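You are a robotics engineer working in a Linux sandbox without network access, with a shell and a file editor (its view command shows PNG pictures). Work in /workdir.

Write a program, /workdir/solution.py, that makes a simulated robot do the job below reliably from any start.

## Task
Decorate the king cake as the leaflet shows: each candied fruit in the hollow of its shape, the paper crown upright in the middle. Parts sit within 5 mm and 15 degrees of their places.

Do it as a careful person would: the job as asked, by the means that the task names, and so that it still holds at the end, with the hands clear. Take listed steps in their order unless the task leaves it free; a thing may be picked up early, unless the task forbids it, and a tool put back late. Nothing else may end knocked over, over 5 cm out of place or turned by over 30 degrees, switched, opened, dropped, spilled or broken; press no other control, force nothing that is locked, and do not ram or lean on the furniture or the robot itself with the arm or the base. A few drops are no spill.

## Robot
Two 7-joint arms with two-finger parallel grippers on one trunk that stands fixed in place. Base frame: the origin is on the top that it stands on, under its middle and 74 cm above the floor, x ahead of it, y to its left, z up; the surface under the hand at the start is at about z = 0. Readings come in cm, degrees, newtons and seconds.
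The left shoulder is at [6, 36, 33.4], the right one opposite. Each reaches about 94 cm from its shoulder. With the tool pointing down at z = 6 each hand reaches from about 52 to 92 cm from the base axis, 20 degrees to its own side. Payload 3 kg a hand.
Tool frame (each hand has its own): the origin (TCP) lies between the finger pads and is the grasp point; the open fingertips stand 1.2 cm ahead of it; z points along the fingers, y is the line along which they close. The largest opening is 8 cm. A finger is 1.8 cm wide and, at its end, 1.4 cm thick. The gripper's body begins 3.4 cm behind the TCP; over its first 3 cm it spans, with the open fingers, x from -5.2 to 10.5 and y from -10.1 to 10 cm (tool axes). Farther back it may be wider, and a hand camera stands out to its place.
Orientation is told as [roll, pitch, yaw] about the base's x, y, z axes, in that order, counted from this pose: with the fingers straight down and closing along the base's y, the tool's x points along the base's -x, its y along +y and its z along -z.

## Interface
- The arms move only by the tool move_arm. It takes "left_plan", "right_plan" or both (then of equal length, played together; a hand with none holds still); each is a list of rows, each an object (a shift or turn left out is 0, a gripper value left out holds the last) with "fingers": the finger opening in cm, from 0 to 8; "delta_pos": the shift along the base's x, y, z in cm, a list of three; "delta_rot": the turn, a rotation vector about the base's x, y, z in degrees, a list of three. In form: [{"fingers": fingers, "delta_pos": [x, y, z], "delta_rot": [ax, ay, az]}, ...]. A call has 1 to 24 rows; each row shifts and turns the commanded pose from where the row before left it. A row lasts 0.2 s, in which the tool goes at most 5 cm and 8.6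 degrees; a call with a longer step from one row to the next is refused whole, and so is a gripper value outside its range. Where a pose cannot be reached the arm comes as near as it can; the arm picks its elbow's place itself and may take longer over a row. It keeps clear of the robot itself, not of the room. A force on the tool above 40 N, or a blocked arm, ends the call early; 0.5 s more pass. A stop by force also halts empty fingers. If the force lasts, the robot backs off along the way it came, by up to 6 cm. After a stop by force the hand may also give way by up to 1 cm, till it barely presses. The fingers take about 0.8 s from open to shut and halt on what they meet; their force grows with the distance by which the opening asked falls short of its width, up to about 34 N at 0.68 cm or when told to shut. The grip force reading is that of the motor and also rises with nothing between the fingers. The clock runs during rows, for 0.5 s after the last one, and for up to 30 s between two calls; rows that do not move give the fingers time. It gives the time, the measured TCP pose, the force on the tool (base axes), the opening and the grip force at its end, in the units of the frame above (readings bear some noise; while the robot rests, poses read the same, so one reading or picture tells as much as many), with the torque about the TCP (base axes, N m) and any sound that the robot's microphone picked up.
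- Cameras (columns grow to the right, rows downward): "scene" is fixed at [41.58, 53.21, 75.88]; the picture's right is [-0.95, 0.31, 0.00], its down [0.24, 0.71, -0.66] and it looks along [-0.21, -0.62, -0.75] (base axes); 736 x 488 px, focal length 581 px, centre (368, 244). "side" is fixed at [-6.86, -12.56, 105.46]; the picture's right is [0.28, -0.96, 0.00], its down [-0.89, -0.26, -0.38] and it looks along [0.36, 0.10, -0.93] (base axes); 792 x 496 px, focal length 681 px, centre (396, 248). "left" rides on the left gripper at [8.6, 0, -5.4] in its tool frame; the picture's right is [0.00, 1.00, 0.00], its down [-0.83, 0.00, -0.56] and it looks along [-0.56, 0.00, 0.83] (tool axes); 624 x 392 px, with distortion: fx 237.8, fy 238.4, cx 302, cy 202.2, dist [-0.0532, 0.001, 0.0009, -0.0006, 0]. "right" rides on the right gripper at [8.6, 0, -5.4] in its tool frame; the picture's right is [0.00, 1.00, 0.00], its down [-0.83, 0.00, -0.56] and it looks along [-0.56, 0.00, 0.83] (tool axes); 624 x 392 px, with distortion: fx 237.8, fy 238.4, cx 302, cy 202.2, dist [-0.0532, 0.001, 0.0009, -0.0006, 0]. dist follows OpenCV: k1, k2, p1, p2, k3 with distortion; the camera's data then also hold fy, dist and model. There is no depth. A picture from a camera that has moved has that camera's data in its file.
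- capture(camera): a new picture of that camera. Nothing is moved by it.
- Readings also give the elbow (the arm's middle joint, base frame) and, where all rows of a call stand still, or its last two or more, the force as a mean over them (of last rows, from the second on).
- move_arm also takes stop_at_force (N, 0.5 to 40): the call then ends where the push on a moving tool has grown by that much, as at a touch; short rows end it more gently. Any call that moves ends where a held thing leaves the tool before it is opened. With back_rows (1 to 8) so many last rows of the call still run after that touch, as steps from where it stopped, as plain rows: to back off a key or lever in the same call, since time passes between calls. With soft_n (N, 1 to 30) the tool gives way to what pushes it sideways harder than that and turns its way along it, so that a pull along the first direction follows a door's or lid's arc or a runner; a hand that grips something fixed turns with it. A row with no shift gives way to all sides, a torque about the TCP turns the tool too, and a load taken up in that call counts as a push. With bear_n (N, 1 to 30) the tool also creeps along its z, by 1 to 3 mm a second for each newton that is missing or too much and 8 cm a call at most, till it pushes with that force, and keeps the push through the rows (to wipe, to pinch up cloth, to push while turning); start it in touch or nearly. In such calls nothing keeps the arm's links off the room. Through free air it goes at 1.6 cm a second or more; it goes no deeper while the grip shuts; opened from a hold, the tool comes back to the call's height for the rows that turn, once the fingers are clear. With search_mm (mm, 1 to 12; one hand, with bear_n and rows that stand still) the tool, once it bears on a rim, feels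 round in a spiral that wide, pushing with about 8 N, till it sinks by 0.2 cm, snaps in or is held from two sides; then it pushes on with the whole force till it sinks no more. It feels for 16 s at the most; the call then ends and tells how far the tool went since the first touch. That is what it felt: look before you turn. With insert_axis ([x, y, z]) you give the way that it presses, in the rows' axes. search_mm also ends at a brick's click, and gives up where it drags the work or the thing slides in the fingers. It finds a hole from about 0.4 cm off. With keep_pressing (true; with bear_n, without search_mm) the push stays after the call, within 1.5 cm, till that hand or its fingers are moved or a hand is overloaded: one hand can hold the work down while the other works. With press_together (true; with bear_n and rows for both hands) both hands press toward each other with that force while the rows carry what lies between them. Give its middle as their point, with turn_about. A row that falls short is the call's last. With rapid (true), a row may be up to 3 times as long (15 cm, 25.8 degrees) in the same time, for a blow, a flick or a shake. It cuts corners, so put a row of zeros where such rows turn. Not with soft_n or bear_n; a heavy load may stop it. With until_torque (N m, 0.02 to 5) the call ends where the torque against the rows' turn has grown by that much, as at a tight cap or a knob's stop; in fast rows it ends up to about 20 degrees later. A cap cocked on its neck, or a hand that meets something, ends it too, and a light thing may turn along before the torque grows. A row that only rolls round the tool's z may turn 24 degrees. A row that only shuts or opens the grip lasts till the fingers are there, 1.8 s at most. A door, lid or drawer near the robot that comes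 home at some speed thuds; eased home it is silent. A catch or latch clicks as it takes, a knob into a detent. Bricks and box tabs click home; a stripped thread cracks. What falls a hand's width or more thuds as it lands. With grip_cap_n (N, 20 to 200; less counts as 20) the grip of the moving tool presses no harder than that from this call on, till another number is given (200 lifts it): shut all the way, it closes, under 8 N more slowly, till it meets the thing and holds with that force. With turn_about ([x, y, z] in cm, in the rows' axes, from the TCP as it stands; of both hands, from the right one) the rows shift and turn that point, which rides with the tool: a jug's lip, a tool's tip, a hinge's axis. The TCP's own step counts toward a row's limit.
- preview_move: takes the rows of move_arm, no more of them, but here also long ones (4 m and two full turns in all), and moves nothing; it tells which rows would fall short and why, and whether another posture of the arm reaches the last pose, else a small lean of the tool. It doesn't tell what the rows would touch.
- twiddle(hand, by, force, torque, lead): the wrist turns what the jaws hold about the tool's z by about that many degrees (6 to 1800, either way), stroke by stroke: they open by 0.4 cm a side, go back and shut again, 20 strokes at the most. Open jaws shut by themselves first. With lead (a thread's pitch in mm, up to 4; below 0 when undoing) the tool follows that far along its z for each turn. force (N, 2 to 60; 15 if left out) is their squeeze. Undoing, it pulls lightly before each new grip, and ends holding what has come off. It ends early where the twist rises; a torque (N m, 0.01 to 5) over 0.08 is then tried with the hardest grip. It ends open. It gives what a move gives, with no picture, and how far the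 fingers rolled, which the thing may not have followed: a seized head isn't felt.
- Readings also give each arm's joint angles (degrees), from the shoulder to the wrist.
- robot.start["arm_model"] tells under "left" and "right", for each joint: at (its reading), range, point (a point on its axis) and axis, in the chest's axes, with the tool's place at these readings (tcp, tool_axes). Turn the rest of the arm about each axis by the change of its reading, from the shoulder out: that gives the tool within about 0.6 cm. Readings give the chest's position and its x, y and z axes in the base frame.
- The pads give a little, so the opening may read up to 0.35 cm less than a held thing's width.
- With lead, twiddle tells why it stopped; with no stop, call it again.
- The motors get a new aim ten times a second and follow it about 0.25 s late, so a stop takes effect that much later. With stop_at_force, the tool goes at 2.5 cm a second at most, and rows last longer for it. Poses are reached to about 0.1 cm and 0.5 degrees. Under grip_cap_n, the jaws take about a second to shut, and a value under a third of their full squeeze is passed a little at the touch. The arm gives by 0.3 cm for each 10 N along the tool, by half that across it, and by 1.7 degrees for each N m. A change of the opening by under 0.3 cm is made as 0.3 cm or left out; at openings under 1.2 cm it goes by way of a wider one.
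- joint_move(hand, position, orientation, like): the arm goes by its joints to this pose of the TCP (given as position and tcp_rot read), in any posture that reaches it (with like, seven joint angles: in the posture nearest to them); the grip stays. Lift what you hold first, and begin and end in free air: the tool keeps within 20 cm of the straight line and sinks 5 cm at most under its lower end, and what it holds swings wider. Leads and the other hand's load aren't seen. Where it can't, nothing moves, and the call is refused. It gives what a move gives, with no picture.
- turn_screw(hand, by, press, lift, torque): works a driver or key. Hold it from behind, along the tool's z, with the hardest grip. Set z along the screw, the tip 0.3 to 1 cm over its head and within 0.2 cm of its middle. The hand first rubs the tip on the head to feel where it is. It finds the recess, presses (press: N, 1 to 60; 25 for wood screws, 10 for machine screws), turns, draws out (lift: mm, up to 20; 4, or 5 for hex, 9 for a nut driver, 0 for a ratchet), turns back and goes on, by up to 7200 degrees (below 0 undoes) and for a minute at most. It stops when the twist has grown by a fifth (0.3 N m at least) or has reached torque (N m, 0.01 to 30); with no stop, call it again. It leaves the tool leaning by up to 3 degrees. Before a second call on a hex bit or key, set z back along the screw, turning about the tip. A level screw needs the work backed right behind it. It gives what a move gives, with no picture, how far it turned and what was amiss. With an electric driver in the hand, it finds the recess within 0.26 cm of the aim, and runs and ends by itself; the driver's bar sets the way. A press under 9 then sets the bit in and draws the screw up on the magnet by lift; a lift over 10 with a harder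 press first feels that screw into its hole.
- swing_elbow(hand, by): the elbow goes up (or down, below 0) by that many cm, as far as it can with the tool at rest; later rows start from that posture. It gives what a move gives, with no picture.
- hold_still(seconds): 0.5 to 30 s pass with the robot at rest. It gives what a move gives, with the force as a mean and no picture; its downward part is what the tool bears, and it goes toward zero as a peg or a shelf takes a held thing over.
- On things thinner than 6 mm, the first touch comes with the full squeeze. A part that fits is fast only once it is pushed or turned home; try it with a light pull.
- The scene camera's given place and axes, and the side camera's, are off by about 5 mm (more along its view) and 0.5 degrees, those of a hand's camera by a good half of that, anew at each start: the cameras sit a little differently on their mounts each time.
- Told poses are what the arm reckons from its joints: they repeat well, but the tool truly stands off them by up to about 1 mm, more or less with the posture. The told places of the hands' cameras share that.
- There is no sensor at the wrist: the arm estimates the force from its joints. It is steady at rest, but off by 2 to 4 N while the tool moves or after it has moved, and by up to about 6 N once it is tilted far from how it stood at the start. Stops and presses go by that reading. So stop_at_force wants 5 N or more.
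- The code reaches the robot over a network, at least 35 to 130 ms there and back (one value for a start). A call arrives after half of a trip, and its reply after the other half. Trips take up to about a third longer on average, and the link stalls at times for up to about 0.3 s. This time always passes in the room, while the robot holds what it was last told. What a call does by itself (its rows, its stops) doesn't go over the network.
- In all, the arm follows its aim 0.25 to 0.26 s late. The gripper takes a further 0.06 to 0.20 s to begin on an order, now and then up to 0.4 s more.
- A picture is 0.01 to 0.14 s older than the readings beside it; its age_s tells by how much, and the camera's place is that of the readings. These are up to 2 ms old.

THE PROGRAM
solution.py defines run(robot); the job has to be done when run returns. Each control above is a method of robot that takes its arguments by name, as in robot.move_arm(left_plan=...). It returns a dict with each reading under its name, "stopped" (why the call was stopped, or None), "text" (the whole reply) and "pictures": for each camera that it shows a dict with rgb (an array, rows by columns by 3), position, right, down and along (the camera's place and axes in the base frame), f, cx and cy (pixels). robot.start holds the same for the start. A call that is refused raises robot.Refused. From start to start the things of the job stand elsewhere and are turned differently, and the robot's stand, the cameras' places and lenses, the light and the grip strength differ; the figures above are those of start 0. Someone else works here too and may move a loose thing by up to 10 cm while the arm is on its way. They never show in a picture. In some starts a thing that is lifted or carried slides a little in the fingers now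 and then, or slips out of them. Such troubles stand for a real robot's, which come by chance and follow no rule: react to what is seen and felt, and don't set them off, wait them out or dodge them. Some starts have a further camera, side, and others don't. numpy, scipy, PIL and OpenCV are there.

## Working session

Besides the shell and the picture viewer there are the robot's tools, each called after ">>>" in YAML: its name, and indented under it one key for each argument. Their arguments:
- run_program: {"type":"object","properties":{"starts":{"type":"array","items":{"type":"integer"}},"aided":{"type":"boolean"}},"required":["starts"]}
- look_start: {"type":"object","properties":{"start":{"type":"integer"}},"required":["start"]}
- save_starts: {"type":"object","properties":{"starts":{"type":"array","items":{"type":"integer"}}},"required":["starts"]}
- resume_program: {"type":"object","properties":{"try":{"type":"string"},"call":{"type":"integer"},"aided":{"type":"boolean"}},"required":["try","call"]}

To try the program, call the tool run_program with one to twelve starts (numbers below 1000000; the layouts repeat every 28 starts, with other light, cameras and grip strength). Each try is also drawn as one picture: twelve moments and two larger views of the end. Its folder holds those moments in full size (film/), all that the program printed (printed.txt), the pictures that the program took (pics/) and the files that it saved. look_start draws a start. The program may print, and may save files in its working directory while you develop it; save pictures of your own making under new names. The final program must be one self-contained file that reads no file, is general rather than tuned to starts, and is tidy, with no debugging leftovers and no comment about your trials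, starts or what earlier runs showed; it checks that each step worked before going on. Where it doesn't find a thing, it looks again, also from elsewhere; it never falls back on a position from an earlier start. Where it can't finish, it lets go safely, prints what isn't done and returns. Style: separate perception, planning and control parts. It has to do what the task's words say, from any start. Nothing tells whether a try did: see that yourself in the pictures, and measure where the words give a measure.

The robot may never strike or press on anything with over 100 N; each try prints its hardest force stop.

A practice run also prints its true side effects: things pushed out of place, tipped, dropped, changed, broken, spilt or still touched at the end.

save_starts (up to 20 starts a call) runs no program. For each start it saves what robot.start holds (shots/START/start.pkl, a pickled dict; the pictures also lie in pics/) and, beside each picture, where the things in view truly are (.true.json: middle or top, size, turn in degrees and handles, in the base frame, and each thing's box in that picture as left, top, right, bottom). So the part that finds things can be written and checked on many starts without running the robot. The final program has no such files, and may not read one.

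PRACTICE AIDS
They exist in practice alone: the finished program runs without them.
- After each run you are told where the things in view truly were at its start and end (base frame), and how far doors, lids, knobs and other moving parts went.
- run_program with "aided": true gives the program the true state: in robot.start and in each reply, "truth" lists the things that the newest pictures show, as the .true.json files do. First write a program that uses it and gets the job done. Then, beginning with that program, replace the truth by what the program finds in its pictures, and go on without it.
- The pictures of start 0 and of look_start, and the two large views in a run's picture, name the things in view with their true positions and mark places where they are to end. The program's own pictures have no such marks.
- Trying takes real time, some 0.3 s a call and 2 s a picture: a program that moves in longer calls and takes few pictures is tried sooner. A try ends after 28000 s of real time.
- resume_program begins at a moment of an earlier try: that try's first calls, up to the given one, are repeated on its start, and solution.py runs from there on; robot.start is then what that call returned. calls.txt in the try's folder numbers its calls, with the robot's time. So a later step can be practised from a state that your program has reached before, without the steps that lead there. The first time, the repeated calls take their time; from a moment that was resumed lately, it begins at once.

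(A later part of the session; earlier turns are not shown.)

```bash
cd /workdir && ls -la . src dev runs && wc -l src/*.py dev/*.py && cat src/a_common.py src/b_perception.py
```

```text
.:
total 96
drwxr-xr-x  9 agent agent  4096 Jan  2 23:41 .
drwxr-xr-x 22 root  root   4096 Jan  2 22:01 ..
drwxr-xr-x  2 agent agent  4096 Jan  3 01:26 __pycache__
drwxr-xr-x  3 agent agent  4096 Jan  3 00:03 dev
drwxr-xr-x  2 agent agent  4096 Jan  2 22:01 pics
drwxr-xr-x 19 agent agent  4096 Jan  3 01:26 runs
drwxr-xr-x 30 agent agent  4096 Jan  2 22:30 shots
-rw-r--r--  1 agent agent 58167 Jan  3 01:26 solution.py
drwxr-xr-x  2 agent agent  4096 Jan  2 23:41 src
drwxr-xr-x  3 agent agent  4096 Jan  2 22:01 start0

dev:
total 12588
drwxr-xr-x 3 agent agent    4096 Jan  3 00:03 .
drwxr-xr-x 9 agent agent    4096 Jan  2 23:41 ..
drwxr-xr-x 2 agent agent    4096 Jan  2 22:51 __pycache__
-rwxr-xr-x 1 agent agent     322 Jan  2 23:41 build.sh
-rw-r--r-- 1 agent agent    1208 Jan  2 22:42 cam.py
-rw-r--r-- 1 agent agent    1158 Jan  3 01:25 dbg1.py
-rw-r--r-- 1 agent agent     801 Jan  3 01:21 f1.txt
-rw-r--r-- 1 agent agent     910 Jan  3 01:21 f2.txt
-rw-r--r-- 1 agent agent    1348 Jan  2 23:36 feas.py
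-rw-r--r-- 1 agent agent    6536 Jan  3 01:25 hooks.py
-rw-r--r-- 1 agent agent    1534 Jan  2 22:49 kin.py
-rw-r--r-- 1 agent agent     216 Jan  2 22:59 lib.py
-rw-r--r-- 1 agent agent 4252629 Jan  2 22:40 m1.png
-rw-r--r-- 1 agent agent 4324780 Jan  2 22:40 m2.png
-rw-r--r-- 1 agent agent     498 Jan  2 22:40 mont.py
-rw-r--r-- 1 agent agent     913 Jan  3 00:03 showlog.py
-rw-r--r-- 1 agent agent     877 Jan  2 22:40 summ.py
-rw-r--r-- 1 agent agent 1898200 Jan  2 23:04 t.png
-rw-r--r-- 1 agent agent     499 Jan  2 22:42 tile.py
-rw-r--r-- 1 agent agent    1143 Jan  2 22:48 top.py
-rw-r--r-- 1 agent agent    1525 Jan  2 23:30 truth.py
-rw-r--r-- 1 agent agent    1806 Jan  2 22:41 xp.py
-rw-r--r-- 1 agent agent 2324785 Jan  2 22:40 z.png

runs:
total 76
drwxr-xr-x 19 agent agent 4096 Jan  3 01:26 .
drwxr-xr-x  9 agent agent 4096 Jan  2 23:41 ..
drwxr-xr-x  4 agent agent 4096 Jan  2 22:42 003_start0
drwxr-xr-x  4 agent agent 4096 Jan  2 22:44 004_start0
drwxr-xr-x  4 agent agent 4096 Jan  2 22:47 005_start1
drwxr-xr-x  4 agent agent 4096 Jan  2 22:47 005_start12
drwxr-xr-x  4 agent agent 4096 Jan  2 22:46 005_start17
drwxr-xr-x  4 agent agent 4096 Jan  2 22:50 006_start21
drwxr-xr-x  4 agent agent 4096 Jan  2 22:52 007_start0
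drwxr-xr-x  4 agent agent 4096 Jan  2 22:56 008_start0
drwxr-xr-x  4 agent agent 4096 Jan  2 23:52 009_start0
drwxr-xr-x  4 agent agent 4096 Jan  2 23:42 009_start19
drwxr-xr-x  3 agent agent 4096 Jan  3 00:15 010_start0
drwxr-xr-x  3 agent agent 4096 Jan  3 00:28 011_start0
drwxr-xr-x  3 agent agent 4096 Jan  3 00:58 012_start0
drwxr-xr-x  4 agent agent 4096 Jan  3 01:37 013_start0
drwxr-xr-x  4 agent agent 4096 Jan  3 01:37 013_start1
drwxr-xr-x  4 agent agent 4096 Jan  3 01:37 013_start18
drwxr-xr-x  4 agent agent 4096 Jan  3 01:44 013_start9

src:
total 72
drwxr-xr-x 2 agent agent  4096 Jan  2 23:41 .
drwxr-xr-x 9 agent agent  4096 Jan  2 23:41 ..
-rw-r--r-- 1 agent agent  8439 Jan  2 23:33 a_common.py
-rw-r--r-- 1 agent agent   277 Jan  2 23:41 b_perception.py
-rw-r--r-- 1 agent agent 29467 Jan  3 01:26 c_planning.py
-rw-r--r-- 1 agent agent  3721 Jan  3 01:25 d_control.py
-rw-r--r-- 1 agent agent  9695 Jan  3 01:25 e_job.py
  224 src/a_common.py
    9 src/b_perception.py
  559 src/c_planning.py
   89 src/d_control.py
  219 src/e_job.py
   21 dev/cam.py
   17 dev/dbg1.py
   22 dev/feas.py
  113 dev/hooks.py
   28 dev/kin.py
    6 dev/lib.py
    9 dev/mont.py
   10 dev/showlog.py
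   11 dev/summ.py
    9 dev/tile.py
   17 dev/top.py
   24 dev/truth.py
   30 dev/xp.py
 1417 total
"""Decorate the king cake: twelve candied fruits into their hollows, then the paper crown.

Parts: the things of the job, perception, planning, control, and the job that joins them.
Lengths are in cm, forces in N, angles in radians unless a name says degrees.
"""
import itertools
from dataclasses import dataclass, field, replace

import cv2
import numpy as np
from scipy import ndimage
from scipy.optimize import least_squares, linear_sum_assignment
from scipy.sparse.csgraph import dijkstra
from scipy.spatial.transform import Rotation

# ======================================================================================
# The things of the job
# ======================================================================================

HANDS = ("left", "right")
UP = np.array([0.0, 0.0, 1.0])
TOOL_DOWN = np.diag([-1.0, 1.0, -1.0])
FINGERTIP = 1.2           # how far the fingertips stand ahead of the TCP
FINGER_HALF_WIDTH = 0.9


def turn_z(angle):
    return Rotation.from_euler("z", angle).as_matrix()


def turn_y(angle):
    return Rotation.from_euler("y", angle).as_matrix()


def turn_x(angle):
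    return Rotation.from_euler("x", angle).as_matrix()


def turns_between(rot_from, rot_to):
    """Rotation vectors that lead from one orientation to another."""
    return Rotation.from_matrix(rot_to @ np.swapaxes(rot_from, -1, -2)).as_rotvec()


def heading(angle):
    """The level unit vectors at the given angles."""
    angle = np.asarray(angle, float)
    return np.stack([np.cos(angle), np.sin(angle), np.zeros_like(angle)], -1)


def wrap(angle, period=2 * np.pi):
    return (angle + period / 2) % period - period / 2


def other_hand(hand):
    return HANDS[1 - HANDS.index(hand)]


def tool_pose(reply, hand):
    """The TCP and the tool's orientation, as a reply of the robot tells them."""
    turn = Rotation.from_euler("xyz", reply[f"{hand}_tcp_rot"], degrees=True)
    return np.array(reply[f"{hand}_position"], float), turn.as_matrix() @ TOOL_DOWN


def oval_layers(length, width, layers):
    """Points on a stack of ellipses, each given as (height, share of the full size)."""
    circle = heading(np.linspace(0, 2 * np.pi, 32, endpoint=False))
    return np.vstack([circle * [length / 2 * share, width / 2 * share, 0] + z * UP
                      for z, share in layers])


def bevelled_bar(length, width, height, bevel):
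    half = np.array([length, width, height]) / 2
    corners = np.array(list(itertools.product((-1, 1), repeat=3)))
    faces = [corners * (half - bevel * (1 - axis)) for axis in np.eye(3)]
    return np.vstack(faces) + height / 2 * UP


def crown_points(radius, band, height, spikes):
    angles = np.linspace(0, 2 * np.pi, spikes, endpoint=False)
    return np.vstack([oval_layers(2 * radius, 2 * radius, [(0, 1), (band, 1)]),
                      heading(angles) * radius + height * UP])


@dataclass(frozen=True, eq=False)
class Kind:
    """A kind of part. Its frame lies in the middle of its foot, x along its length."""
    name: str
    length: float
    width: float
    height: float
    grip_level: float      # height of the fingertips over its foot while it is held
    outline: np.ndarray    # points whose hull is its shape
    hollow: tuple = ()     # length, width and squareness of its hollow in the cake

    @property
    def is_round(self):
        return self.length == self.width


ORANGE = Kind("orange", 3.7, 2.0, 1.5, 0.4,
              oval_layers(3.7, 2.0, [(0, 0.7), (0.4, 1), (0.9, 0.95), (1.5, 0.55)]), (4.5, 2.55, 2.5))
STRIP = Kind("pumpkin strip", 3.7, 1.4, 1.4, 0.5,
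             bevelled_bar(3.7, 1.4, 1.4, 0.2), (4.4, 2.0, 6.0))
FIG = Kind("fig", 2.8, 2.8, 2.8, 0.45,
           oval_layers(2.8, 2.8, [(0, 0.6), (0.4, 0.9), (0.9, 1), (1.4, 0.85), (2.8, 0.1)]), (3.35, 3.35, 2.0))
CHERRY = Kind("cherry", 2.2, 2.2, 1.9, 0.45,
              oval_layers(2.2, 2.2, [(0, 0.5), (0.4, 0.87), (0.9, 1), (1.45, 0.85), (1.9, 0.35)]), (2.75, 2.75, 2.0))
CROWN = Kind("paper crown", 5.6, 5.6, 4.0, 2.7, crown_points(2.8, 2.7, 4.0, 8))

LEAFLET_STEPS = (ORANGE, STRIP, FIG, CHERRY, CROWN)
HOLLOW_KINDS = (STRIP, FIG, ORANGE, CHERRY) * 3     # anticlockwise, evenly spaced
HOLLOW_RING = 8.4
HOLLOW_FLOOR = 4.8
CAKE_TOP = 5.6
CAKE_HALF_WIDTH = 4.1
PLATE_RADIUS = 13.6
PLATE_TOP = 0.3
DISH_SIZE = (21.0, 16.0)
DISH_FLOOR = 0.4
DISH_RIM = 1.2
LEAFLET_WIDTH = 42.0
LEAFLET_HEIGHT = 26.5
LEAFLET_LEAN = np.radians(26.5)
LEAFLET_DEPTH = 19.5
PLACE_TOLERANCE = 0.4
TURN_TOLERANCE = np.radians(11)


@dataclass(eq=False)
class Part:
    """A fruit or the crown, or a seat where one is to go."""
    kind: Kind
    foot: np.ndarray
    rot: np.ndarray

    @property
    def yaw(self):
        return np.arctan2(self.rot[1, 0], self.rot[0, 0])

    @property
    def middle(self):
        return self.foot + self.rot[:, 2] * self.kind.height / 2

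    def points(self):
        return self.foot + self.kind.outline @ self.rot.T

    def misfit(self, other):
        """How far it lies from the other's place, and how far it is turned or tilted from it."""
        turn = 0.0 if self.kind.is_round else abs(wrap(self.yaw - other.yaw, np.pi))
        tilt = np.arccos(np.clip(self.rot[:, 2] @ other.rot[:, 2], -1, 1))
        return np.linalg.norm(self.middle - other.middle), max(turn, tilt)

    def sits_in(self, seat):
        shift, turn = self.misfit(seat)
        return self.kind is seat.kind and shift < PLACE_TOLERANCE and turn < TURN_TOLERANCE


@dataclass(eq=False)
class Flat:
    """The level pose of something that stands on the table."""
    xy: np.ndarray
    yaw: float

    def to_base(self, local):
        return np.asarray(local, float) @ turn_z(self.yaw).T + np.append(self.xy, 0)

    def to_local(self, points):
        return (np.asarray(points, float) - np.append(self.xy, 0)) @ turn_z(self.yaw)


def cake_seats(cake):
    """The twelve seats of the fruits and, last, that of the crown."""
    angles = np.arange(len(HOLLOW_KINDS)) * 2 * np.pi / len(HOLLOW_KINDS)
    seats = [Part(kind, cake.to_base(heading(a) * HOLLOW_RING + HOLLOW_FLOOR * UP), turn_z(cake.yaw + a))
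             for kind, a in zip(HOLLOW_KINDS, angles)]
    return seats + [Part(CROWN, cake.to_base(PLATE_TOP * UP), turn_z(cake.yaw))]


@dataclass
class Scene:
    """What is known of the table and of all that stands on it."""
    cake: Flat = None
    seats: list = field(default_factory=list)
    dishes: list = field(default_factory=list)
    parts: list = field(default_factory=list)
    leaflets: list = field(default_factory=list)  # the middle of each one's front edge; x leads behind it
    far_edge: float = np.inf                      # x of the wall ahead
    right_edge: float = -np.inf                   # y of the wall on the right
    left_edge: float = np.inf                     # y from which on other things stand on the table

    def put_cake(self, cake):
        """Takes a new pose of the cake; its seats and what lies on it go along."""
        if self.cake is None:
            self.seats = cake_seats(cake)
        else:
            for part in self.seats + [part for part in self.parts if self.is_on_cake(part.foot)]:
                part.foot = cake.to_base(self.cake.to_local(part.foot))
                part.rot = turn_z(cake.yaw - self.cake.yaw) @ part.rot
        self.cake = cake

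    def is_on_cake(self, point):
        return np.linalg.norm(point[:2] - self.cake.xy) < HOLLOW_RING + CAKE_HALF_WIDTH

    def dish_under(self, point):
        return next((dish for dish in self.dishes
                     if np.all(np.abs(dish.to_local(point)[:2]) < np.array(DISH_SIZE) / 2)), None)

    def level_under(self, point):
        """The height at which a part would rest there."""
        from_middle = np.linalg.norm(point[:2] - self.cake.xy)
        if abs(from_middle - HOLLOW_RING) < CAKE_HALF_WIDTH - 1:
            in_hollow = any(np.linalg.norm(seat.foot[:2] - point[:2]) < 0.8 for seat in self.seats)
            return HOLLOW_FLOOR if in_hollow else CAKE_TOP
        if from_middle < PLATE_RADIUS:
            return PLATE_TOP
        return DISH_FLOOR if self.dish_under(point) else 0.0

    def empty_seats(self, kind):
        return [seat for seat in self.seats
                if seat.kind is kind and not any(part.sits_in(seat) for part in self.parts)]

    def loose_parts(self, kind):
        return [part for part in self.parts
                if part.kind is kind and not any(part.sits_in(seat) for seat in self.seats)]


# ======================================================================================
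# Perception
# ======================================================================================

class Perception:
    def __init__(self, scene, start):
        self.scene = scene
```

```bash
cd /workdir && cat src/c_planning.py
```

```text
# ======================================================================================
# Planning
# ======================================================================================

HOVER = 10.6            # TCP height from which things are approached and at which they are carried
LEAN_DEGREES = (0, 10, -10, 20, -20, 30, -30, 42, -42)
HIGH_LEVEL = 36.0       # TCP height that clears everything on the table
CLUTTER_HEIGHT = 12.0
JOINT_WEIGHTS = np.array([1.5, 1.5, 1.2, 1.0, 0.6, 0.6, 0.4])
JOINT_MARGIN = np.radians(2.5)
TURN_LEVER = 20.0       # cm of shift that weigh as much as one radian of turn


class Arm:
    """Kinematics and bulk of one arm. All methods take many postures at once."""

    def __init__(self, start, hand):
        model = start["arm_model"][hand]
        axes, origin = np.array(start["chest axes"]).T, np.array(start["chest position"])
        self.zero = np.radians(model["at"])
        self.low, self.high = np.radians(model["range"]).T
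        self.points = np.array(model["point"]) @ axes.T + origin
        self.axes = np.array(model["axis"]) @ axes.T
        self.axes /= np.linalg.norm(self.axes, axis=1, keepdims=True)
        self.tcp = axes @ np.array(model["tcp"]) + origin
        self.tool = axes @ np.array(model["tool_axes"]).T
        self.cross = np.array([np.cross(np.eye(3), axis) for axis in self.axes])
        self.shoulder = self.points[1]
        self.sense = np.sign(self.axes[0, 2])

    def frames(self, q):
        """Joint points, joint axes, TCP and tool orientation."""
        change = (np.atleast_2d(q) - self.zero)[:, :, None, None]
        turns = np.eye(3) + np.sin(change) * self.cross + (1 - np.cos(change)) * (self.cross @ self.cross)
        rot, shift = np.tile(np.eye(3), (len(change), 1, 1)), 0.0
        points, axes = [], []
        for joint, point in enumerate(self.points):
            points.append(rot @ point + shift)
            axes.append(rot @ self.axes[joint])
            rot = rot @ turns[:, joint]
            shift = points[-1] - rot @ point
        return np.stack(points, 1), np.stack(axes, 1), rot @ self.tcp + shift, rot @ self.tool

    def solve(self, q, position, rot, rounds=25):
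        """Postures near q that reach the poses by the least joint motion, and which of them do."""
        q = np.atleast_2d(q).copy()
        position = np.broadcast_to(position, (len(q), 3))
        rot = np.broadcast_to(rot, (len(q), 3, 3))
        low, high = self.low + JOINT_MARGIN, self.high - JOINT_MARGIN
        busy = np.arange(len(q))
        for _ in range(rounds):
            points, axes, tcp, tool = self.frames(q[busy])
            error = np.hstack([position[busy] - tcp, TURN_LEVER * turns_between(tool, rot[busy])])
            off = np.linalg.norm(error, axis=1) > 0.03
            busy, points, axes, tcp, error = busy[off], points[off], axes[off], tcp[off], error[off]
            if not len(busy):
                break
            effect = np.concatenate([np.cross(axes, tcp[:, None] - points), TURN_LEVER * axes], 2)
            step = self._least_step(effect, error)
            stuck = ((q[busy] <= low) & (step < 0)) | ((q[busy] >= high) & (step > 0))
            step = self._least_step(effect * ~stuck[:, :, None], error)
            step *= np.minimum(1, 0.5 / np.abs(step).max(1, keepdims=True).clip(1e-9))
            q[busy] = np.clip(q[busy] + step, low, high)
        reached = np.ones(len(q), bool)
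        reached[busy] = False
        return q, reached

    @staticmethod
    def _least_step(effect, error):
        normal = effect.transpose(0, 2, 1) @ effect + 0.5 * np.eye(6)
        return (effect @ np.linalg.solve(normal, error[:, :, None]))[:, :, 0]

    def seeds(self, position, rot):
        """Rough elbow-up postures for each pose, with the elbow swung by different amounts."""
        offset = position - 15 * rot[:, :, 2] - self.shoulder
        bearing = np.arctan2(offset[:, 1], offset[:, 0])
        stretch = np.hypot(offset[:, 0], offset[:, 1])
        seeds = []
        for swing in np.radians([0, 35, -35, 75, -75]):
            q = np.zeros((len(position), 7))
            q[:, 0], q[:, 2] = self.sense * bearing - swing, swing
            q[:, 1] = np.radians(np.interp(stretch, [25, 45, 80], [-35, -5, 60]))
            q[:, 3] = np.radians(np.interp(stretch, [25, 55, 80], [165, 130, 50]))
            q[:, 5] = np.pi - q[:, 1] - q[:, 3]
            _, axes, _, tool = self.frames(q)
            roll = np.arctan2(np.sum(np.cross(tool[:, :, 1], rot[:, :, 1]) * axes[:, 6], 1),
                              np.sum(tool[:, :, 1] * rot[:, :, 1], 1))
            middle = (self.low[6] + self.high[6]) / 2
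            q[:, 6] = middle + wrap(roll - middle)
            seeds.append(np.clip(q, self.low + JOINT_MARGIN, self.high - JOINT_MARGIN))
        return np.stack(seeds, 1)

    def strain(self, q):
        """A cost that grows near the joints' ends and with a twisted upper arm or forearm."""
        room = np.degrees(np.minimum(q - self.low, self.high - q))
        return (np.clip(1 - room / 14, 0, None) ** 2).sum(1) * 3 + 0.4 * q[:, 2] ** 2 + 0.5 * q[:, 4] ** 2

    def balls(self, q):
        """Centres and radii of balls that cover the moving links, and the tool's pose."""
        points, axes, tcp, tool = self.frames(q)
        shoulder, upper, elbow, wrist = points[:, 1], points[:, 2], points[:, 3], points[:, 5]
        along = axes[:, 4] * np.sign(np.sum(axes[:, 4] * (wrist - elbow), 1, keepdims=True))
        fore, side, back = wrist - 38.4 * along, axes[:, 5], -tool[:, :, 2]
        balls = [(shoulder + 7 * axes[:, 1], 6.2), (shoulder - 7 * axes[:, 1], 6.2),
                 (0.55 * shoulder + 0.45 * upper, 6.5), (0.25 * shoulder + 0.75 * upper, 6.5),
                 (elbow + 5.5 * axes[:, 3], 6.2), (elbow - 5.5 * axes[:, 3], 6.2), (elbow, 6.5),
                 (fore + 7 * along, 6.5), (fore + 14 * along, 6.2), (fore + 20 * along + 3 * side, 5.5),
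                 (fore + 26 * along + 8 * side, 4.0), (fore + 32 * along + 8.5 * side, 4.5),
                 (wrist + 7.5 * side, 5.6), (wrist, 5.4),
                 (tcp + 25 * back, 5.0), (tcp + 19.5 * back, 5.0), (tcp + 14 * back, 4.7),
                 (tcp + 13 * back - 6 * tool[:, :, 0], 2.8)]
        return np.stack([b[0] for b in balls], 1), np.array([b[1] for b in balls]), tcp, tool


SHOULDER_BALLS = 4    # the first balls of an arm: shoulder and upper arm
UPPER_BALLS = 7       # those and the elbow
WRIST_BALLS = 7       # the last balls
HAND_CORNERS = np.array([(0, -10.1, -3.4), (0, 10.1, -3.4), (0, -10.1, -9.5), (0, 10.1, -9.5), (12, 0, -5.8)])


def hand_points(opening):
    """Points on the fingers, the gripper's body and its camera, in the tool frame."""
    inner = opening / 2
    fingers = [(x, sign * (inner + y), z)
               for z, thick in ((FINGERTIP, 1.4), (0.0, 1.7), (-1.6, 2.1))
               for y in (0, thick) for x in (-FINGER_HALF_WIDTH, 0, FINGER_HALF_WIDTH) for sign in (-1, 1)]
    underside = [(x, y, -3.4) for x in (-1.9, 0, 1.9) for y in np.linspace(-10.1, 10.1, 13)]
    flanks = [(x, y, z) for x, z in ((-3.2, -5.5), (3.0, -5.5), (-3.4, -9.5), (3.2, -9.5))
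              for y in np.linspace(-10.1, 10.1, 5)]
    camera = [(x, y, z) for x, z in ((6.8, -6.2), (8.6, -4.8), (10.5, -3.6), (12.0, -5.8), (8.5, -8.5))
              for y in (-2.3, 0, 2.3)]
    return np.array(fingers + underside + flanks + camera)


@dataclass
class Solid:
    """A box with rounded edges; with ring > 0, that box swept round its z axis."""
    centre: np.ndarray
    half: np.ndarray
    rounding: float = 0.0
    rot: np.ndarray = field(default_factory=lambda: np.eye(3))
    ring: float = 0.0
    roomy: float = 1.0      # a gap this wide counts as ample

    def distance(self, points):
        local = (points - self.centre) @ self.rot
        if self.ring:
            local[..., 0] = np.hypot(local[..., 0], local[..., 1]) - self.ring
            local[..., 1] = 0
        over = np.abs(local) - self.half
        outside = np.maximum(over, 0)
        deepest = np.maximum(np.maximum(over[..., 0], over[..., 1]), over[..., 2])
        return np.sqrt(np.einsum("...i,...i", outside, outside)) + np.minimum(deepest, 0) - self.rounding


def gaps(solids, points, radii=0.0):
    """For each set of balls, its least gap to the solids, in units of an ample gap (3 at most)."""
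    middle = points.mean(1)
    spread = (np.linalg.norm(points - middle[:, None], axis=2) + radii).max(1)
    least = np.full(len(points), 3.0)
    for solid in solids:
        near = solid.distance(middle) - spread < 3 * solid.roomy
        if near.any():
            gap = (solid.distance(points[near]) - radii).min(1) / solid.roomy
            least[near] = np.minimum(least[near], gap)
    return least


def post(start, end, radius, roomy):
    start, end = np.array(start, float), np.array(end, float)
    rot = Rotation.align_vectors([end - start], [UP])[0].as_matrix()
    return Solid((start + end) / 2, UP * np.linalg.norm(end - start) / 2, radius, rot, roomy=roomy)


def block(flat, centre, half, rounding, roomy):
    return Solid(flat.to_base(centre), np.array(half, float), rounding, turn_z(flat.yaw), roomy=roomy)


def part_solid(part):
    kind = part.kind
    if kind.is_round:
        return Solid(part.middle, np.array([kind.width / 4, 0, kind.height / 2]) - [0.4, 0, 0.4], 0.55,
                     part.rot, ring=kind.width / 4, roomy=0.6)
    half = np.array([kind.length, kind.width, kind.height]) / 2
    return Solid(part.middle, half - 0.3, 0.45, part.rot, roomy=0.6)


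def room_solids(scene):
    """The walls, the leaflet, other things and the robot's middle post, each with a safety gap."""
    wide = 500.0
    solids = [Solid(np.array([-28 - wide, 0, 0]), np.full(3, wide), roomy=3),
              Solid(np.array([0, 0, 10.5]), np.array([8.0, 2.7, 2.7]), 0.8, roomy=2),
              Solid(np.array([0, 0, 4.0]), np.array([2.5, 0, 4.0]), 0.8, ring=2.5, roomy=2),
              post((0, 0, 12), (-22, 0, 90), 4.0, 2)]
    if np.isfinite(scene.far_edge):
        solids.append(Solid(np.array([scene.far_edge + wide, 0, 0]), np.full(3, wide), 1.0, roomy=3))
    if np.isfinite(scene.right_edge):
        solids.append(Solid(np.array([0, scene.right_edge - wide, 0]), np.full(3, wide), 1.0, roomy=3))
    if np.isfinite(scene.left_edge):
        solids.append(Solid(np.array([16 + wide, scene.left_edge + wide, 0]),
                            np.array([wide, wide, CLUTTER_HEIGHT]), roomy=2))
    slope, lean = LEAFLET_HEIGHT / np.cos(LEAFLET_LEAN), turn_y(LEAFLET_LEAN)
    for leaflet in scene.leaflets:
        solids.append(Solid(leaflet.to_base(lean @ [1.5, 0, slope / 2]),
                            np.array([1.5, LEAFLET_WIDTH / 2, slope / 2]), 1.2, turn_z(leaflet.yaw) @ lean, roomy=2))
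        solids.append(block(leaflet, (LEAFLET_DEPTH - 5, 0, 9), (5, LEAFLET_WIDTH / 2, 9), 1.2, 2))
    return solids


def table_solids(scene):
    """The table, the dishes and the cake: things that the fingers work close to."""
    solids = [Solid(np.array([0, 0, -500.0]), np.full(3, 500.0), 0.1, roomy=0.15)]
    long, short = DISH_SIZE[0] / 2, DISH_SIZE[1] / 2
    for dish in scene.dishes:
        solids.append(block(dish, (0, 0, 0), (long, short, DISH_FLOOR), 0.1, 0.15))
        for side in (-1, 1):
            solids.append(block(dish, (side * (long - 0.5), 0, 0), (0.4, short, DISH_RIM - 0.1), 0.25, 0.4))
            solids.append(block(dish, (0, side * (short - 0.5), 0), (long, 0.4, DISH_RIM - 0.1), 0.25, 0.4))
    if scene.cake:
        centre, rounding = np.append(scene.cake.xy, 0), 2.75
        solids.append(Solid(centre, np.array([CAKE_HALF_WIDTH + 0.05, 0, CAKE_TOP + 0.1]) - [rounding, 0, rounding],
                            rounding, ring=HOLLOW_RING, roomy=0.3))
        solids.append(Solid(centre, np.array([PLATE_RADIUS / 2, 0, PLATE_TOP]), 0.1,
                            ring=PLATE_RADIUS / 2, roomy=0.15))
    return solids


def base_solids(arm):
    x, y, top = arm.shoulder
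    return [post((x, y, 0), (x, y, 7), 8.6, 1.5), post((x, y, 10), (x, y, top), 7.0, 1.5),
            Solid(np.array([x - 7, y, 3]), np.array([8.5, 9.0, 4.0]), 1.0, roomy=1.5)]


@dataclass(frozen=True)
class Hold:
    """How a hand holds a part: across it or by its ends, the tool leaning about the closing line."""
    hand: str
    lean_degrees: float
    by_ends: bool = False

    def span(self, kind):
        return kind.length if self.by_ends else kind.width

    def cost(self):
        return (abs(self.lean_degrees) / 14) ** 1.5 + 5.0 * self.by_ends

    def tool_in_part(self, kind, dodge):
        """The TCP and the tool's orientation in the part's frame."""
        lean, bank, skew = np.radians([self.lean_degrees, dodge.bank_degrees, dodge.skew_degrees])
        rot = turn_y(lean) @ TOOL_DOWN
        pad = rot @ [-1.1 * np.sin(lean), 0, FINGERTIP]
        low_corner = rot @ [-FINGER_HALF_WIDTH * np.sign(lean), 0, FINGERTIP]
        level = kind.grip_level - 0.25 * abs(np.sin(lean)) + 1.3 * abs(np.sin(bank))
        about = turn_z(np.pi / 2 * self.by_ends + skew)
        tcp = turn_x(bank) @ [-pad[0], 0, -low_corner[2]] + level * UP
        return about @ tcp, about @ turn_x(bank) @ rot


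@dataclass(frozen=True)
class Dodge:
    """A small departure from the plain way to take a part, for where room is short."""
    cost: float = 0.0
    slack: float = 1.3      # how much wider than the part the fingers come down
    bank_degrees: float = 0.0
    skew_degrees: float = 0.0


PLAIN = (Dodge(),)
DODGES = (Dodge(1.5, 0.7), Dodge(2.0, 1.3, 7), Dodge(2.0, 1.3, -7),
          Dodge(2.5, 1.4, 0, 18), Dodge(2.5, 1.4, 0, -18),
          *(Dodge(4.5, 1.4, bank, skew) for bank in (7, -7) for skew in (18, -18)))


@dataclass
class Reach:
    """A pose of the tool in the frame of a part or a seat, and the posture that hovers over it."""
    hold: Hold
    tcp: np.ndarray
    tool: np.ndarray
    opening: float
    posture: np.ndarray
    cost: float

    def pose(self, target):
        return target.foot + target.rot @ self.tcp, target.rot @ self.tool


@dataclass
class Transfer:
    part: Part
    seat: Part
    pick: Reach
    place: Reach

    @property
    def cost(self):
        return self.pick.hold.cost() + self.pick.cost + self.place.cost


def hover_over(position, kind):
    """The point over the given TCP position from which it is approached."""
    level = HOVER + (2.2 if kind is CROWN else 0.0)
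    return position + np.maximum(level - position[..., 2:], 3.5) * UP


def release_opening(kind, span):
    return span + (0.3 if kind is CROWN else 0.6)


def gap_cost(gap):
    return np.where(gap > 0, 3 * np.clip(1 - gap / 1.5, 0, None) ** 2, np.inf)


class Planner:
    """Finds holds, postures and routes that keep clear of everything in the scene."""

    def __init__(self, start, scene):
        self.scene = scene
        self.arms = {hand: Arm(start, hand) for hand in HANDS}
        self.mounts = {hand: camera_mount(start, hand) for hand in HANDS}
        self.rest = {}
        self.shunned = {hand: np.zeros((0, 7)) for hand in HANDS}

    # ---- clearance -------------------------------------------------------------------

    def surroundings(self, without=None):
        parts = [part_solid(part) for part in self.scene.parts if part is not without]
        bases = [solid for arm in self.arms.values() for solid in base_solids(arm)]
        return room_solids(self.scene) + table_solids(self.scene) + parts + bases

    def arm_solids(self, hand, posture):
        centres, radii, tcp, tool = self.arms[hand].balls(posture)
        solids = [Solid(centre, np.zeros(3), radius + 5.2, roomy=3) for centre, radius in zip(centres[0], radii)]
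        return solids + [Solid(tcp[0] + tool[0] @ [4, 0, -4.5], np.array([7.5, 10, 5.5]), 5.2, tool[0], roomy=3)]

    @staticmethod
    def hand_gaps(solids, position, rot, points):
        return gaps(solids, position[:, None] + points @ rot.transpose(0, 2, 1))

    def arm_gaps(self, hand, q, other, points=None, without=None):
        """Least gap of the links, and of the given tool points, with the other arm at rest."""
        centres, radii, tcp, tool = self.arms[hand].balls(q)
        rival = self.arm_solids(other_hand(hand), other) if other is not None else []
        solids = self.surroundings(without) + rival
        least = np.minimum(gaps(room_solids(self.scene) + rival, centres[:, :UPPER_BALLS], radii[:UPPER_BALLS]),
                           gaps(solids, centres[:, UPPER_BALLS:], radii[UPPER_BALLS:]))
        least = np.minimum(least, self.fold_gaps(centres, radii, tcp, tool))
        if points is None:
            return np.minimum(least, self.hand_gaps(rival, tcp, tool, HAND_CORNERS))
        return np.minimum(least, self.hand_gaps(solids, tcp, tool, points))

    @staticmethod
    def fold_gaps(centres, radii, tcp, tool):
        """Least gap of the wrist and the hand to the shoulder and upper arm of their own arm."""
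        outer = np.hstack([centres[:, -WRIST_BALLS:], tcp[:, None] + HAND_CORNERS @ tool.transpose(0, 2, 1)])
        outer_radii = np.append(radii[-WRIST_BALLS:], np.zeros(len(HAND_CORNERS)))
        apart = np.linalg.norm(outer[:, :, None] - centres[:, None, :SHOULDER_BALLS], axis=3)
        return ((apart - outer_radii[:, None] - radii[:SHOULDER_BALLS]).min((1, 2)) - 2.5) / 2

    # ---- postures --------------------------------------------------------------------

    def postures(self, hand, position, rot, other, rise=None, without=None):
        """The best posture and its cost for each pose; with rise, that at so much over the pose."""
        arm = self.arms[hand]
        seeds = arm.seeds(position, rot)
        owner = np.repeat(np.arange(len(position)), seeds.shape[1])
        q, fine = arm.solve(seeds.reshape(-1, 7), position[owner], rot[owner])
        q, owner = q[fine], owner[fine]
        cost = np.zeros(len(q))
        for share in (0.0,) if rise is None else (0.0, 0.5, 1.0):
            if share and len(q):
                q, fine = arm.solve(q, position[owner] + share * rise[owner, None] * UP, rot[owner], 8)
                q, owner, cost = q[fine], owner[fine], cost[fine]
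            if len(q):
                cost = np.maximum(cost, arm.strain(q) + gap_cost(self.arm_gaps(hand, q, other, without=without)))
        cost[self.is_shunned(hand, q)] = np.inf
        best, best_cost = np.zeros((len(position), 7)), np.full(len(position), np.inf)
        for index in np.argsort(-cost):
            best[owner[index]], best_cost[owner[index]] = q[index], cost[index]
        return best, best_cost

    def shun(self, hand, posture):
        """Keeps later plans away from a posture that the robot would not take."""
        self.shunned[hand] = np.vstack([self.shunned[hand], posture])
        if self.is_shunned(hand, self.rest[hand][None])[0]:
            self.choose_rest()

    def is_shunned(self, hand, q):
        return (np.abs(q[:, None] - self.shunned[hand]).max(2, initial=0) < 0.2).any(1)

    def choose_rest(self):
        """For each arm a raised posture on its own side, out of the other one's way."""
        for hand, side in zip(HANDS, (1, -1)):
            options = list(itertools.product(np.radians(np.arange(-10, 91, 10)), (36, 44), (0, 0.5, -0.5)))
            position = np.array([self.arms[hand].shoulder * [1, 1, 0] + heading(side * bearing) * stretch
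                                 for bearing, stretch, _ in options]) + HIGH_LEVEL * UP
            rot = turn_z([side * bearing + roll * np.pi for bearing, _, roll in options]) @ TOOL_DOWN
            q, cost = self.postures(hand, position, rot, None)
            cost += gap_cost(self.hand_gaps(self.surroundings(), position, rot, hand_points(8.0)) - 0.5)
            away = side * (position[:, 1] - self.scene.cake.xy[1])
            self.rest[hand] = q[np.argmin(cost - 0.15 * np.minimum(away, 52))]

    def viewpoints(self, hand, point, distance, slants_degrees=(5, 20, 34)):
        """Costs, bearings and postures from which the hand's camera sees the point from above, cheapest first."""
        offset, axes = self.mounts[hand]
        aim = axes @ [0, -np.sin(0.1), np.cos(0.1)]
        own_slant = np.arctan2(-aim[0], aim[2])
        bearing, slant = np.radians(list(itertools.product(range(0, 360, 30), slants_degrees))).T
        rot = turn_z(bearing) @ turn_y(own_slant - slant) @ TOOL_DOWN
        position = point - rot @ (offset + distance * aim)
        q, cost = self.postures(hand, position, rot, self.rest[other_hand(hand)])
        cost += gap_cost(self.hand_gaps(self.surroundings(), position, rot, hand_points(8.0)) - 1) + 2 * slant
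        return [(cost[i], bearing[i], q[i]) for i in np.argsort(cost) if np.isfinite(cost[i])]

    # ---- holds -----------------------------------------------------------------------

    def reaches(self, target, holds, placing, without, dodges=PLAIN):
        """All clear ways to take the target, or to set a part down on it, cheapest first."""
        kind, solids, found = target.kind, self.surroundings(without), []
        spins = np.arange(0, 360, 22.5 if kind.is_round else 180)
        for hand, by_ends, dodge in itertools.product(HANDS, (False, True), dodges):
            group = [hold for hold in holds if hold.hand == hand and hold.by_ends == by_ends]
            if not group:
                continue
            poses = [hold.tool_in_part(kind, dodge) for hold in group]
            frames = target.rot @ turn_z(np.radians(spins))
            position = target.foot + np.vstack([frames @ tcp for tcp, _ in poses])
            rot = np.vstack([frames @ tool for _, tool in poses])
            span = group[0].span(kind)
            opening = release_opening(kind, span) if placing else span + dodge.slack
            points, cost = hand_points(opening), np.full(len(position), dodge.cost)
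            if placing:
                position, cost = self.lowest_clear(solids, position, rot, points, kind)
            rise = hover_over(position, kind) - position
            shares = (0.5, 1.0) if placing else (0.0, 0.5, 1.0)
            cost += gap_cost(np.min([self.hand_gaps(solids, position + share * rise, rot, points)
                                     for share in shares], 0))
            clear = np.flatnonzero(np.isfinite(cost))
            if len(clear):
                q, strain = self.postures(hand, position[clear], rot[clear], self.rest[other_hand(hand)],
                                          rise[clear, 2], without)
                found += [Reach(group[i // len(spins)], target.rot.T @ (position[i] - target.foot),
                                target.rot.T @ rot[i], opening, posture, cost[i] + extra)
                          for i, posture, extra in zip(clear, q, strain) if np.isfinite(extra)]
        return sorted(found, key=lambda reach: reach.cost)

    def lowest_clear(self, solids, position, rot, points, kind):
        """Raises each pose till the fingers clear the cake; the part falls the rest of the way."""
        position, cost = position + 0.05 * UP, np.full(len(position), np.inf)
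        for fall in np.arange(0.05, 1.3 if kind is CROWN else 1.0, 0.05):
            stuck = np.flatnonzero(np.isinf(cost))
            if not len(stuck):
                break
            clear = self.hand_gaps(solids, position[stuck], rot[stuck], points) > 0.2
            cost[stuck[clear]] = 3 * fall ** 2
            position[stuck[~clear], 2] += 0.05
        return position, cost

    def is_clear(self, reach, part):
        """Whether the open hand still fits round the part where it is now."""
        position, rot = reach.pose(part)
        way = np.linspace(position, hover_over(position, part.kind), 4)
        return self.hand_gaps(self.surroundings(part), way, np.tile(rot, (4, 1, 1)),
                              hand_points(reach.opening)).min() > -0.2

    def transfers(self, parts, seats, postures):
        """Transfers of parts of one kind to its seats; the first is the one to begin with."""
        kind = parts[0].kind
        holds = [Hold(hand, lean, by_ends) for hand in HANDS for lean in LEAN_DEGREES
                 for by_ends in ((False,) if kind.is_round else (False, True))]
        picks = [self.reaches(part, holds, False, part) for part in parts]
        for part, found in zip(parts, picks):
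            if min((reach.hold.cost() + reach.cost for reach in found), default=np.inf) > 5:
                found += self.reaches(part, holds, False, part, DODGES)
        tenants = [next((part for part in parts if part.misfit(seat)[0] < kind.length), None) for seat in seats]
        places = [self.reaches(seat, holds, True, tenant) for seat, tenant in zip(seats, tenants)]
        table = {}
        for (i, part), (j, seat) in itertools.product(enumerate(parts), enumerate(seats)):
            options = sorted((Transfer(part, seat, pick, place) for pick in picks[i] for place in places[j]
                              if pick.hold == place.hold and tenants[j] in (None, part)), key=effort)
            by_hand = [[option for option in options if option.pick.hold.hand == hand][:3] for hand in HANDS]
            table[i, j] = sorted(sum(by_hand, []), key=effort)
        prices = np.array([[effort(table[i, j][0]) if table[i, j] else 1000 for j in range(len(seats))]
                           for i in range(len(parts))])

        def needs_other_hand(pair):
            hand = table[pair][0].pick.hold.hand
            return np.abs(postures[other_hand(hand)] - self.rest[other_hand(hand)]).max() > 0.2

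        pairs = [pair for pair in zip(*linear_sum_assignment(prices)) if table[pair]]
        return [option for pair in sorted(pairs, key=needs_other_hand) for option in table[pair]]

    # ---- routes ----------------------------------------------------------------------

    def route(self, hand, start, goal, other, points):
        """Postures to pass, the goal last, so that straight joint moves keep clear; None if there are none."""
        nodes = np.vstack([start, goal, self.detours(hand, start, goal)])
        room = self.arm_gaps(hand, nodes, other, points)
        keep = np.flatnonzero((room > 0.9) & ~self.is_shunned(hand, nodes) | (np.arange(len(nodes)) < 2))
        nodes, room = nodes[keep], np.minimum(room[keep] - 0.2 * np.abs(room[keep]) - 0.02, 0.7)
        lengths = np.linalg.norm((nodes[:, None] - nodes) * JOINT_WEIGHTS, axis=2) + 0.5
        free = set()
        for _ in range(400):
            _, before = dijkstra(lengths, indices=1, return_predecessors=True)
            if before[0] < 0:
                break
            legs = [(0, before[0])]
            while legs[-1][1] != 1:
                legs.append((legs[-1][1], before[legs[-1][1]]))
            for a, b in (leg for leg in legs if leg not in free):
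                way = np.linspace(nodes[a], nodes[b], int(np.abs(nodes[b] - nodes[a]).max() / 0.04) + 3)
                if self.arm_gaps(hand, way, other, points).min() < min(room[a], room[b]):
                    lengths[a, b] = lengths[b, a] = np.inf
                    break
                free.add((a, b))
            else:
                return [stop for a, b in legs for stop in self.straight_legs(hand, nodes[a], nodes[b])]
        return None

    def detours(self, hand, start, goal):
        """Postures over and beside the direct way."""
        arm, chance = self.arms[hand], np.random.default_rng(0)
        along = np.linspace(start, goal, 5)
        _, _, tcp, tool = arm.frames(along)
        outward = heading(np.arctan2(tcp[:, 1] - arm.shoulder[1], tcp[:, 0] - arm.shoulder[0]))
        shifts = [lift * UP + out * outward for lift in (3, 8, 16, 28) for out in (0, -8, 8)]
        q, fine = arm.solve(np.vstack([along] * len(shifts)), np.vstack([tcp + shift for shift in shifts]),
                            np.vstack([tool] * len(shifts)))
        bearings = arm.sense * np.arctan2(outward[:, 1], outward[:, 0])
        upright = [(bearing, upper, 0, elbow, 0, np.pi - upper - elbow, roll)
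                   for bearing, roll in zip(bearings, along[:, 6])
                   for upper, elbow in np.radians([(-15, 135), (0, 125), (0, 100), (20, 110), (20, 80), (40, 70)])]
        q = np.vstack([q[fine], upright])
        strays = q[chance.integers(len(q), size=30)] + chance.normal(0, 0.3, (30, 7))
        return np.clip(np.vstack([q, strays]), arm.low + 2 * JOINT_MARGIN, arm.high - 2 * JOINT_MARGIN)

    def straight_legs(self, hand, start, goal):
        """Splits a joint move till the TCP stays near a straight line and does not sag on any leg."""
        tcp = self.arms[hand].frames(np.linspace(start, goal, 12))[2]
        bulge = np.linalg.norm(tcp - np.linspace(tcp[0], tcp[-1], 12), axis=1).max()
        if bulge < 14 and tcp[:, 2].min() > tcp[[0, -1], 2].min() - 3:
            return [goal]
        middle = (start + goal) / 2
        return self.straight_legs(hand, start, middle) + self.straight_legs(hand, middle, goal)


def effort(transfer):
    """The cost of a transfer, with the joint motion that the carrying takes."""
    return transfer.cost + 0.5 * np.linalg.norm(transfer.pick.posture - transfer.place.posture)


def camera_mount(start, hand):
    """The place and the axes of a hand's camera in its tool frame."""
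    position, rot = tool_pose(start, hand)
    picture = start["pictures"][hand]
    axes = np.column_stack([picture["right"], picture["down"], picture["along"]])
    return rot.T @ (picture["position"] - position), rot.T @ axes
```

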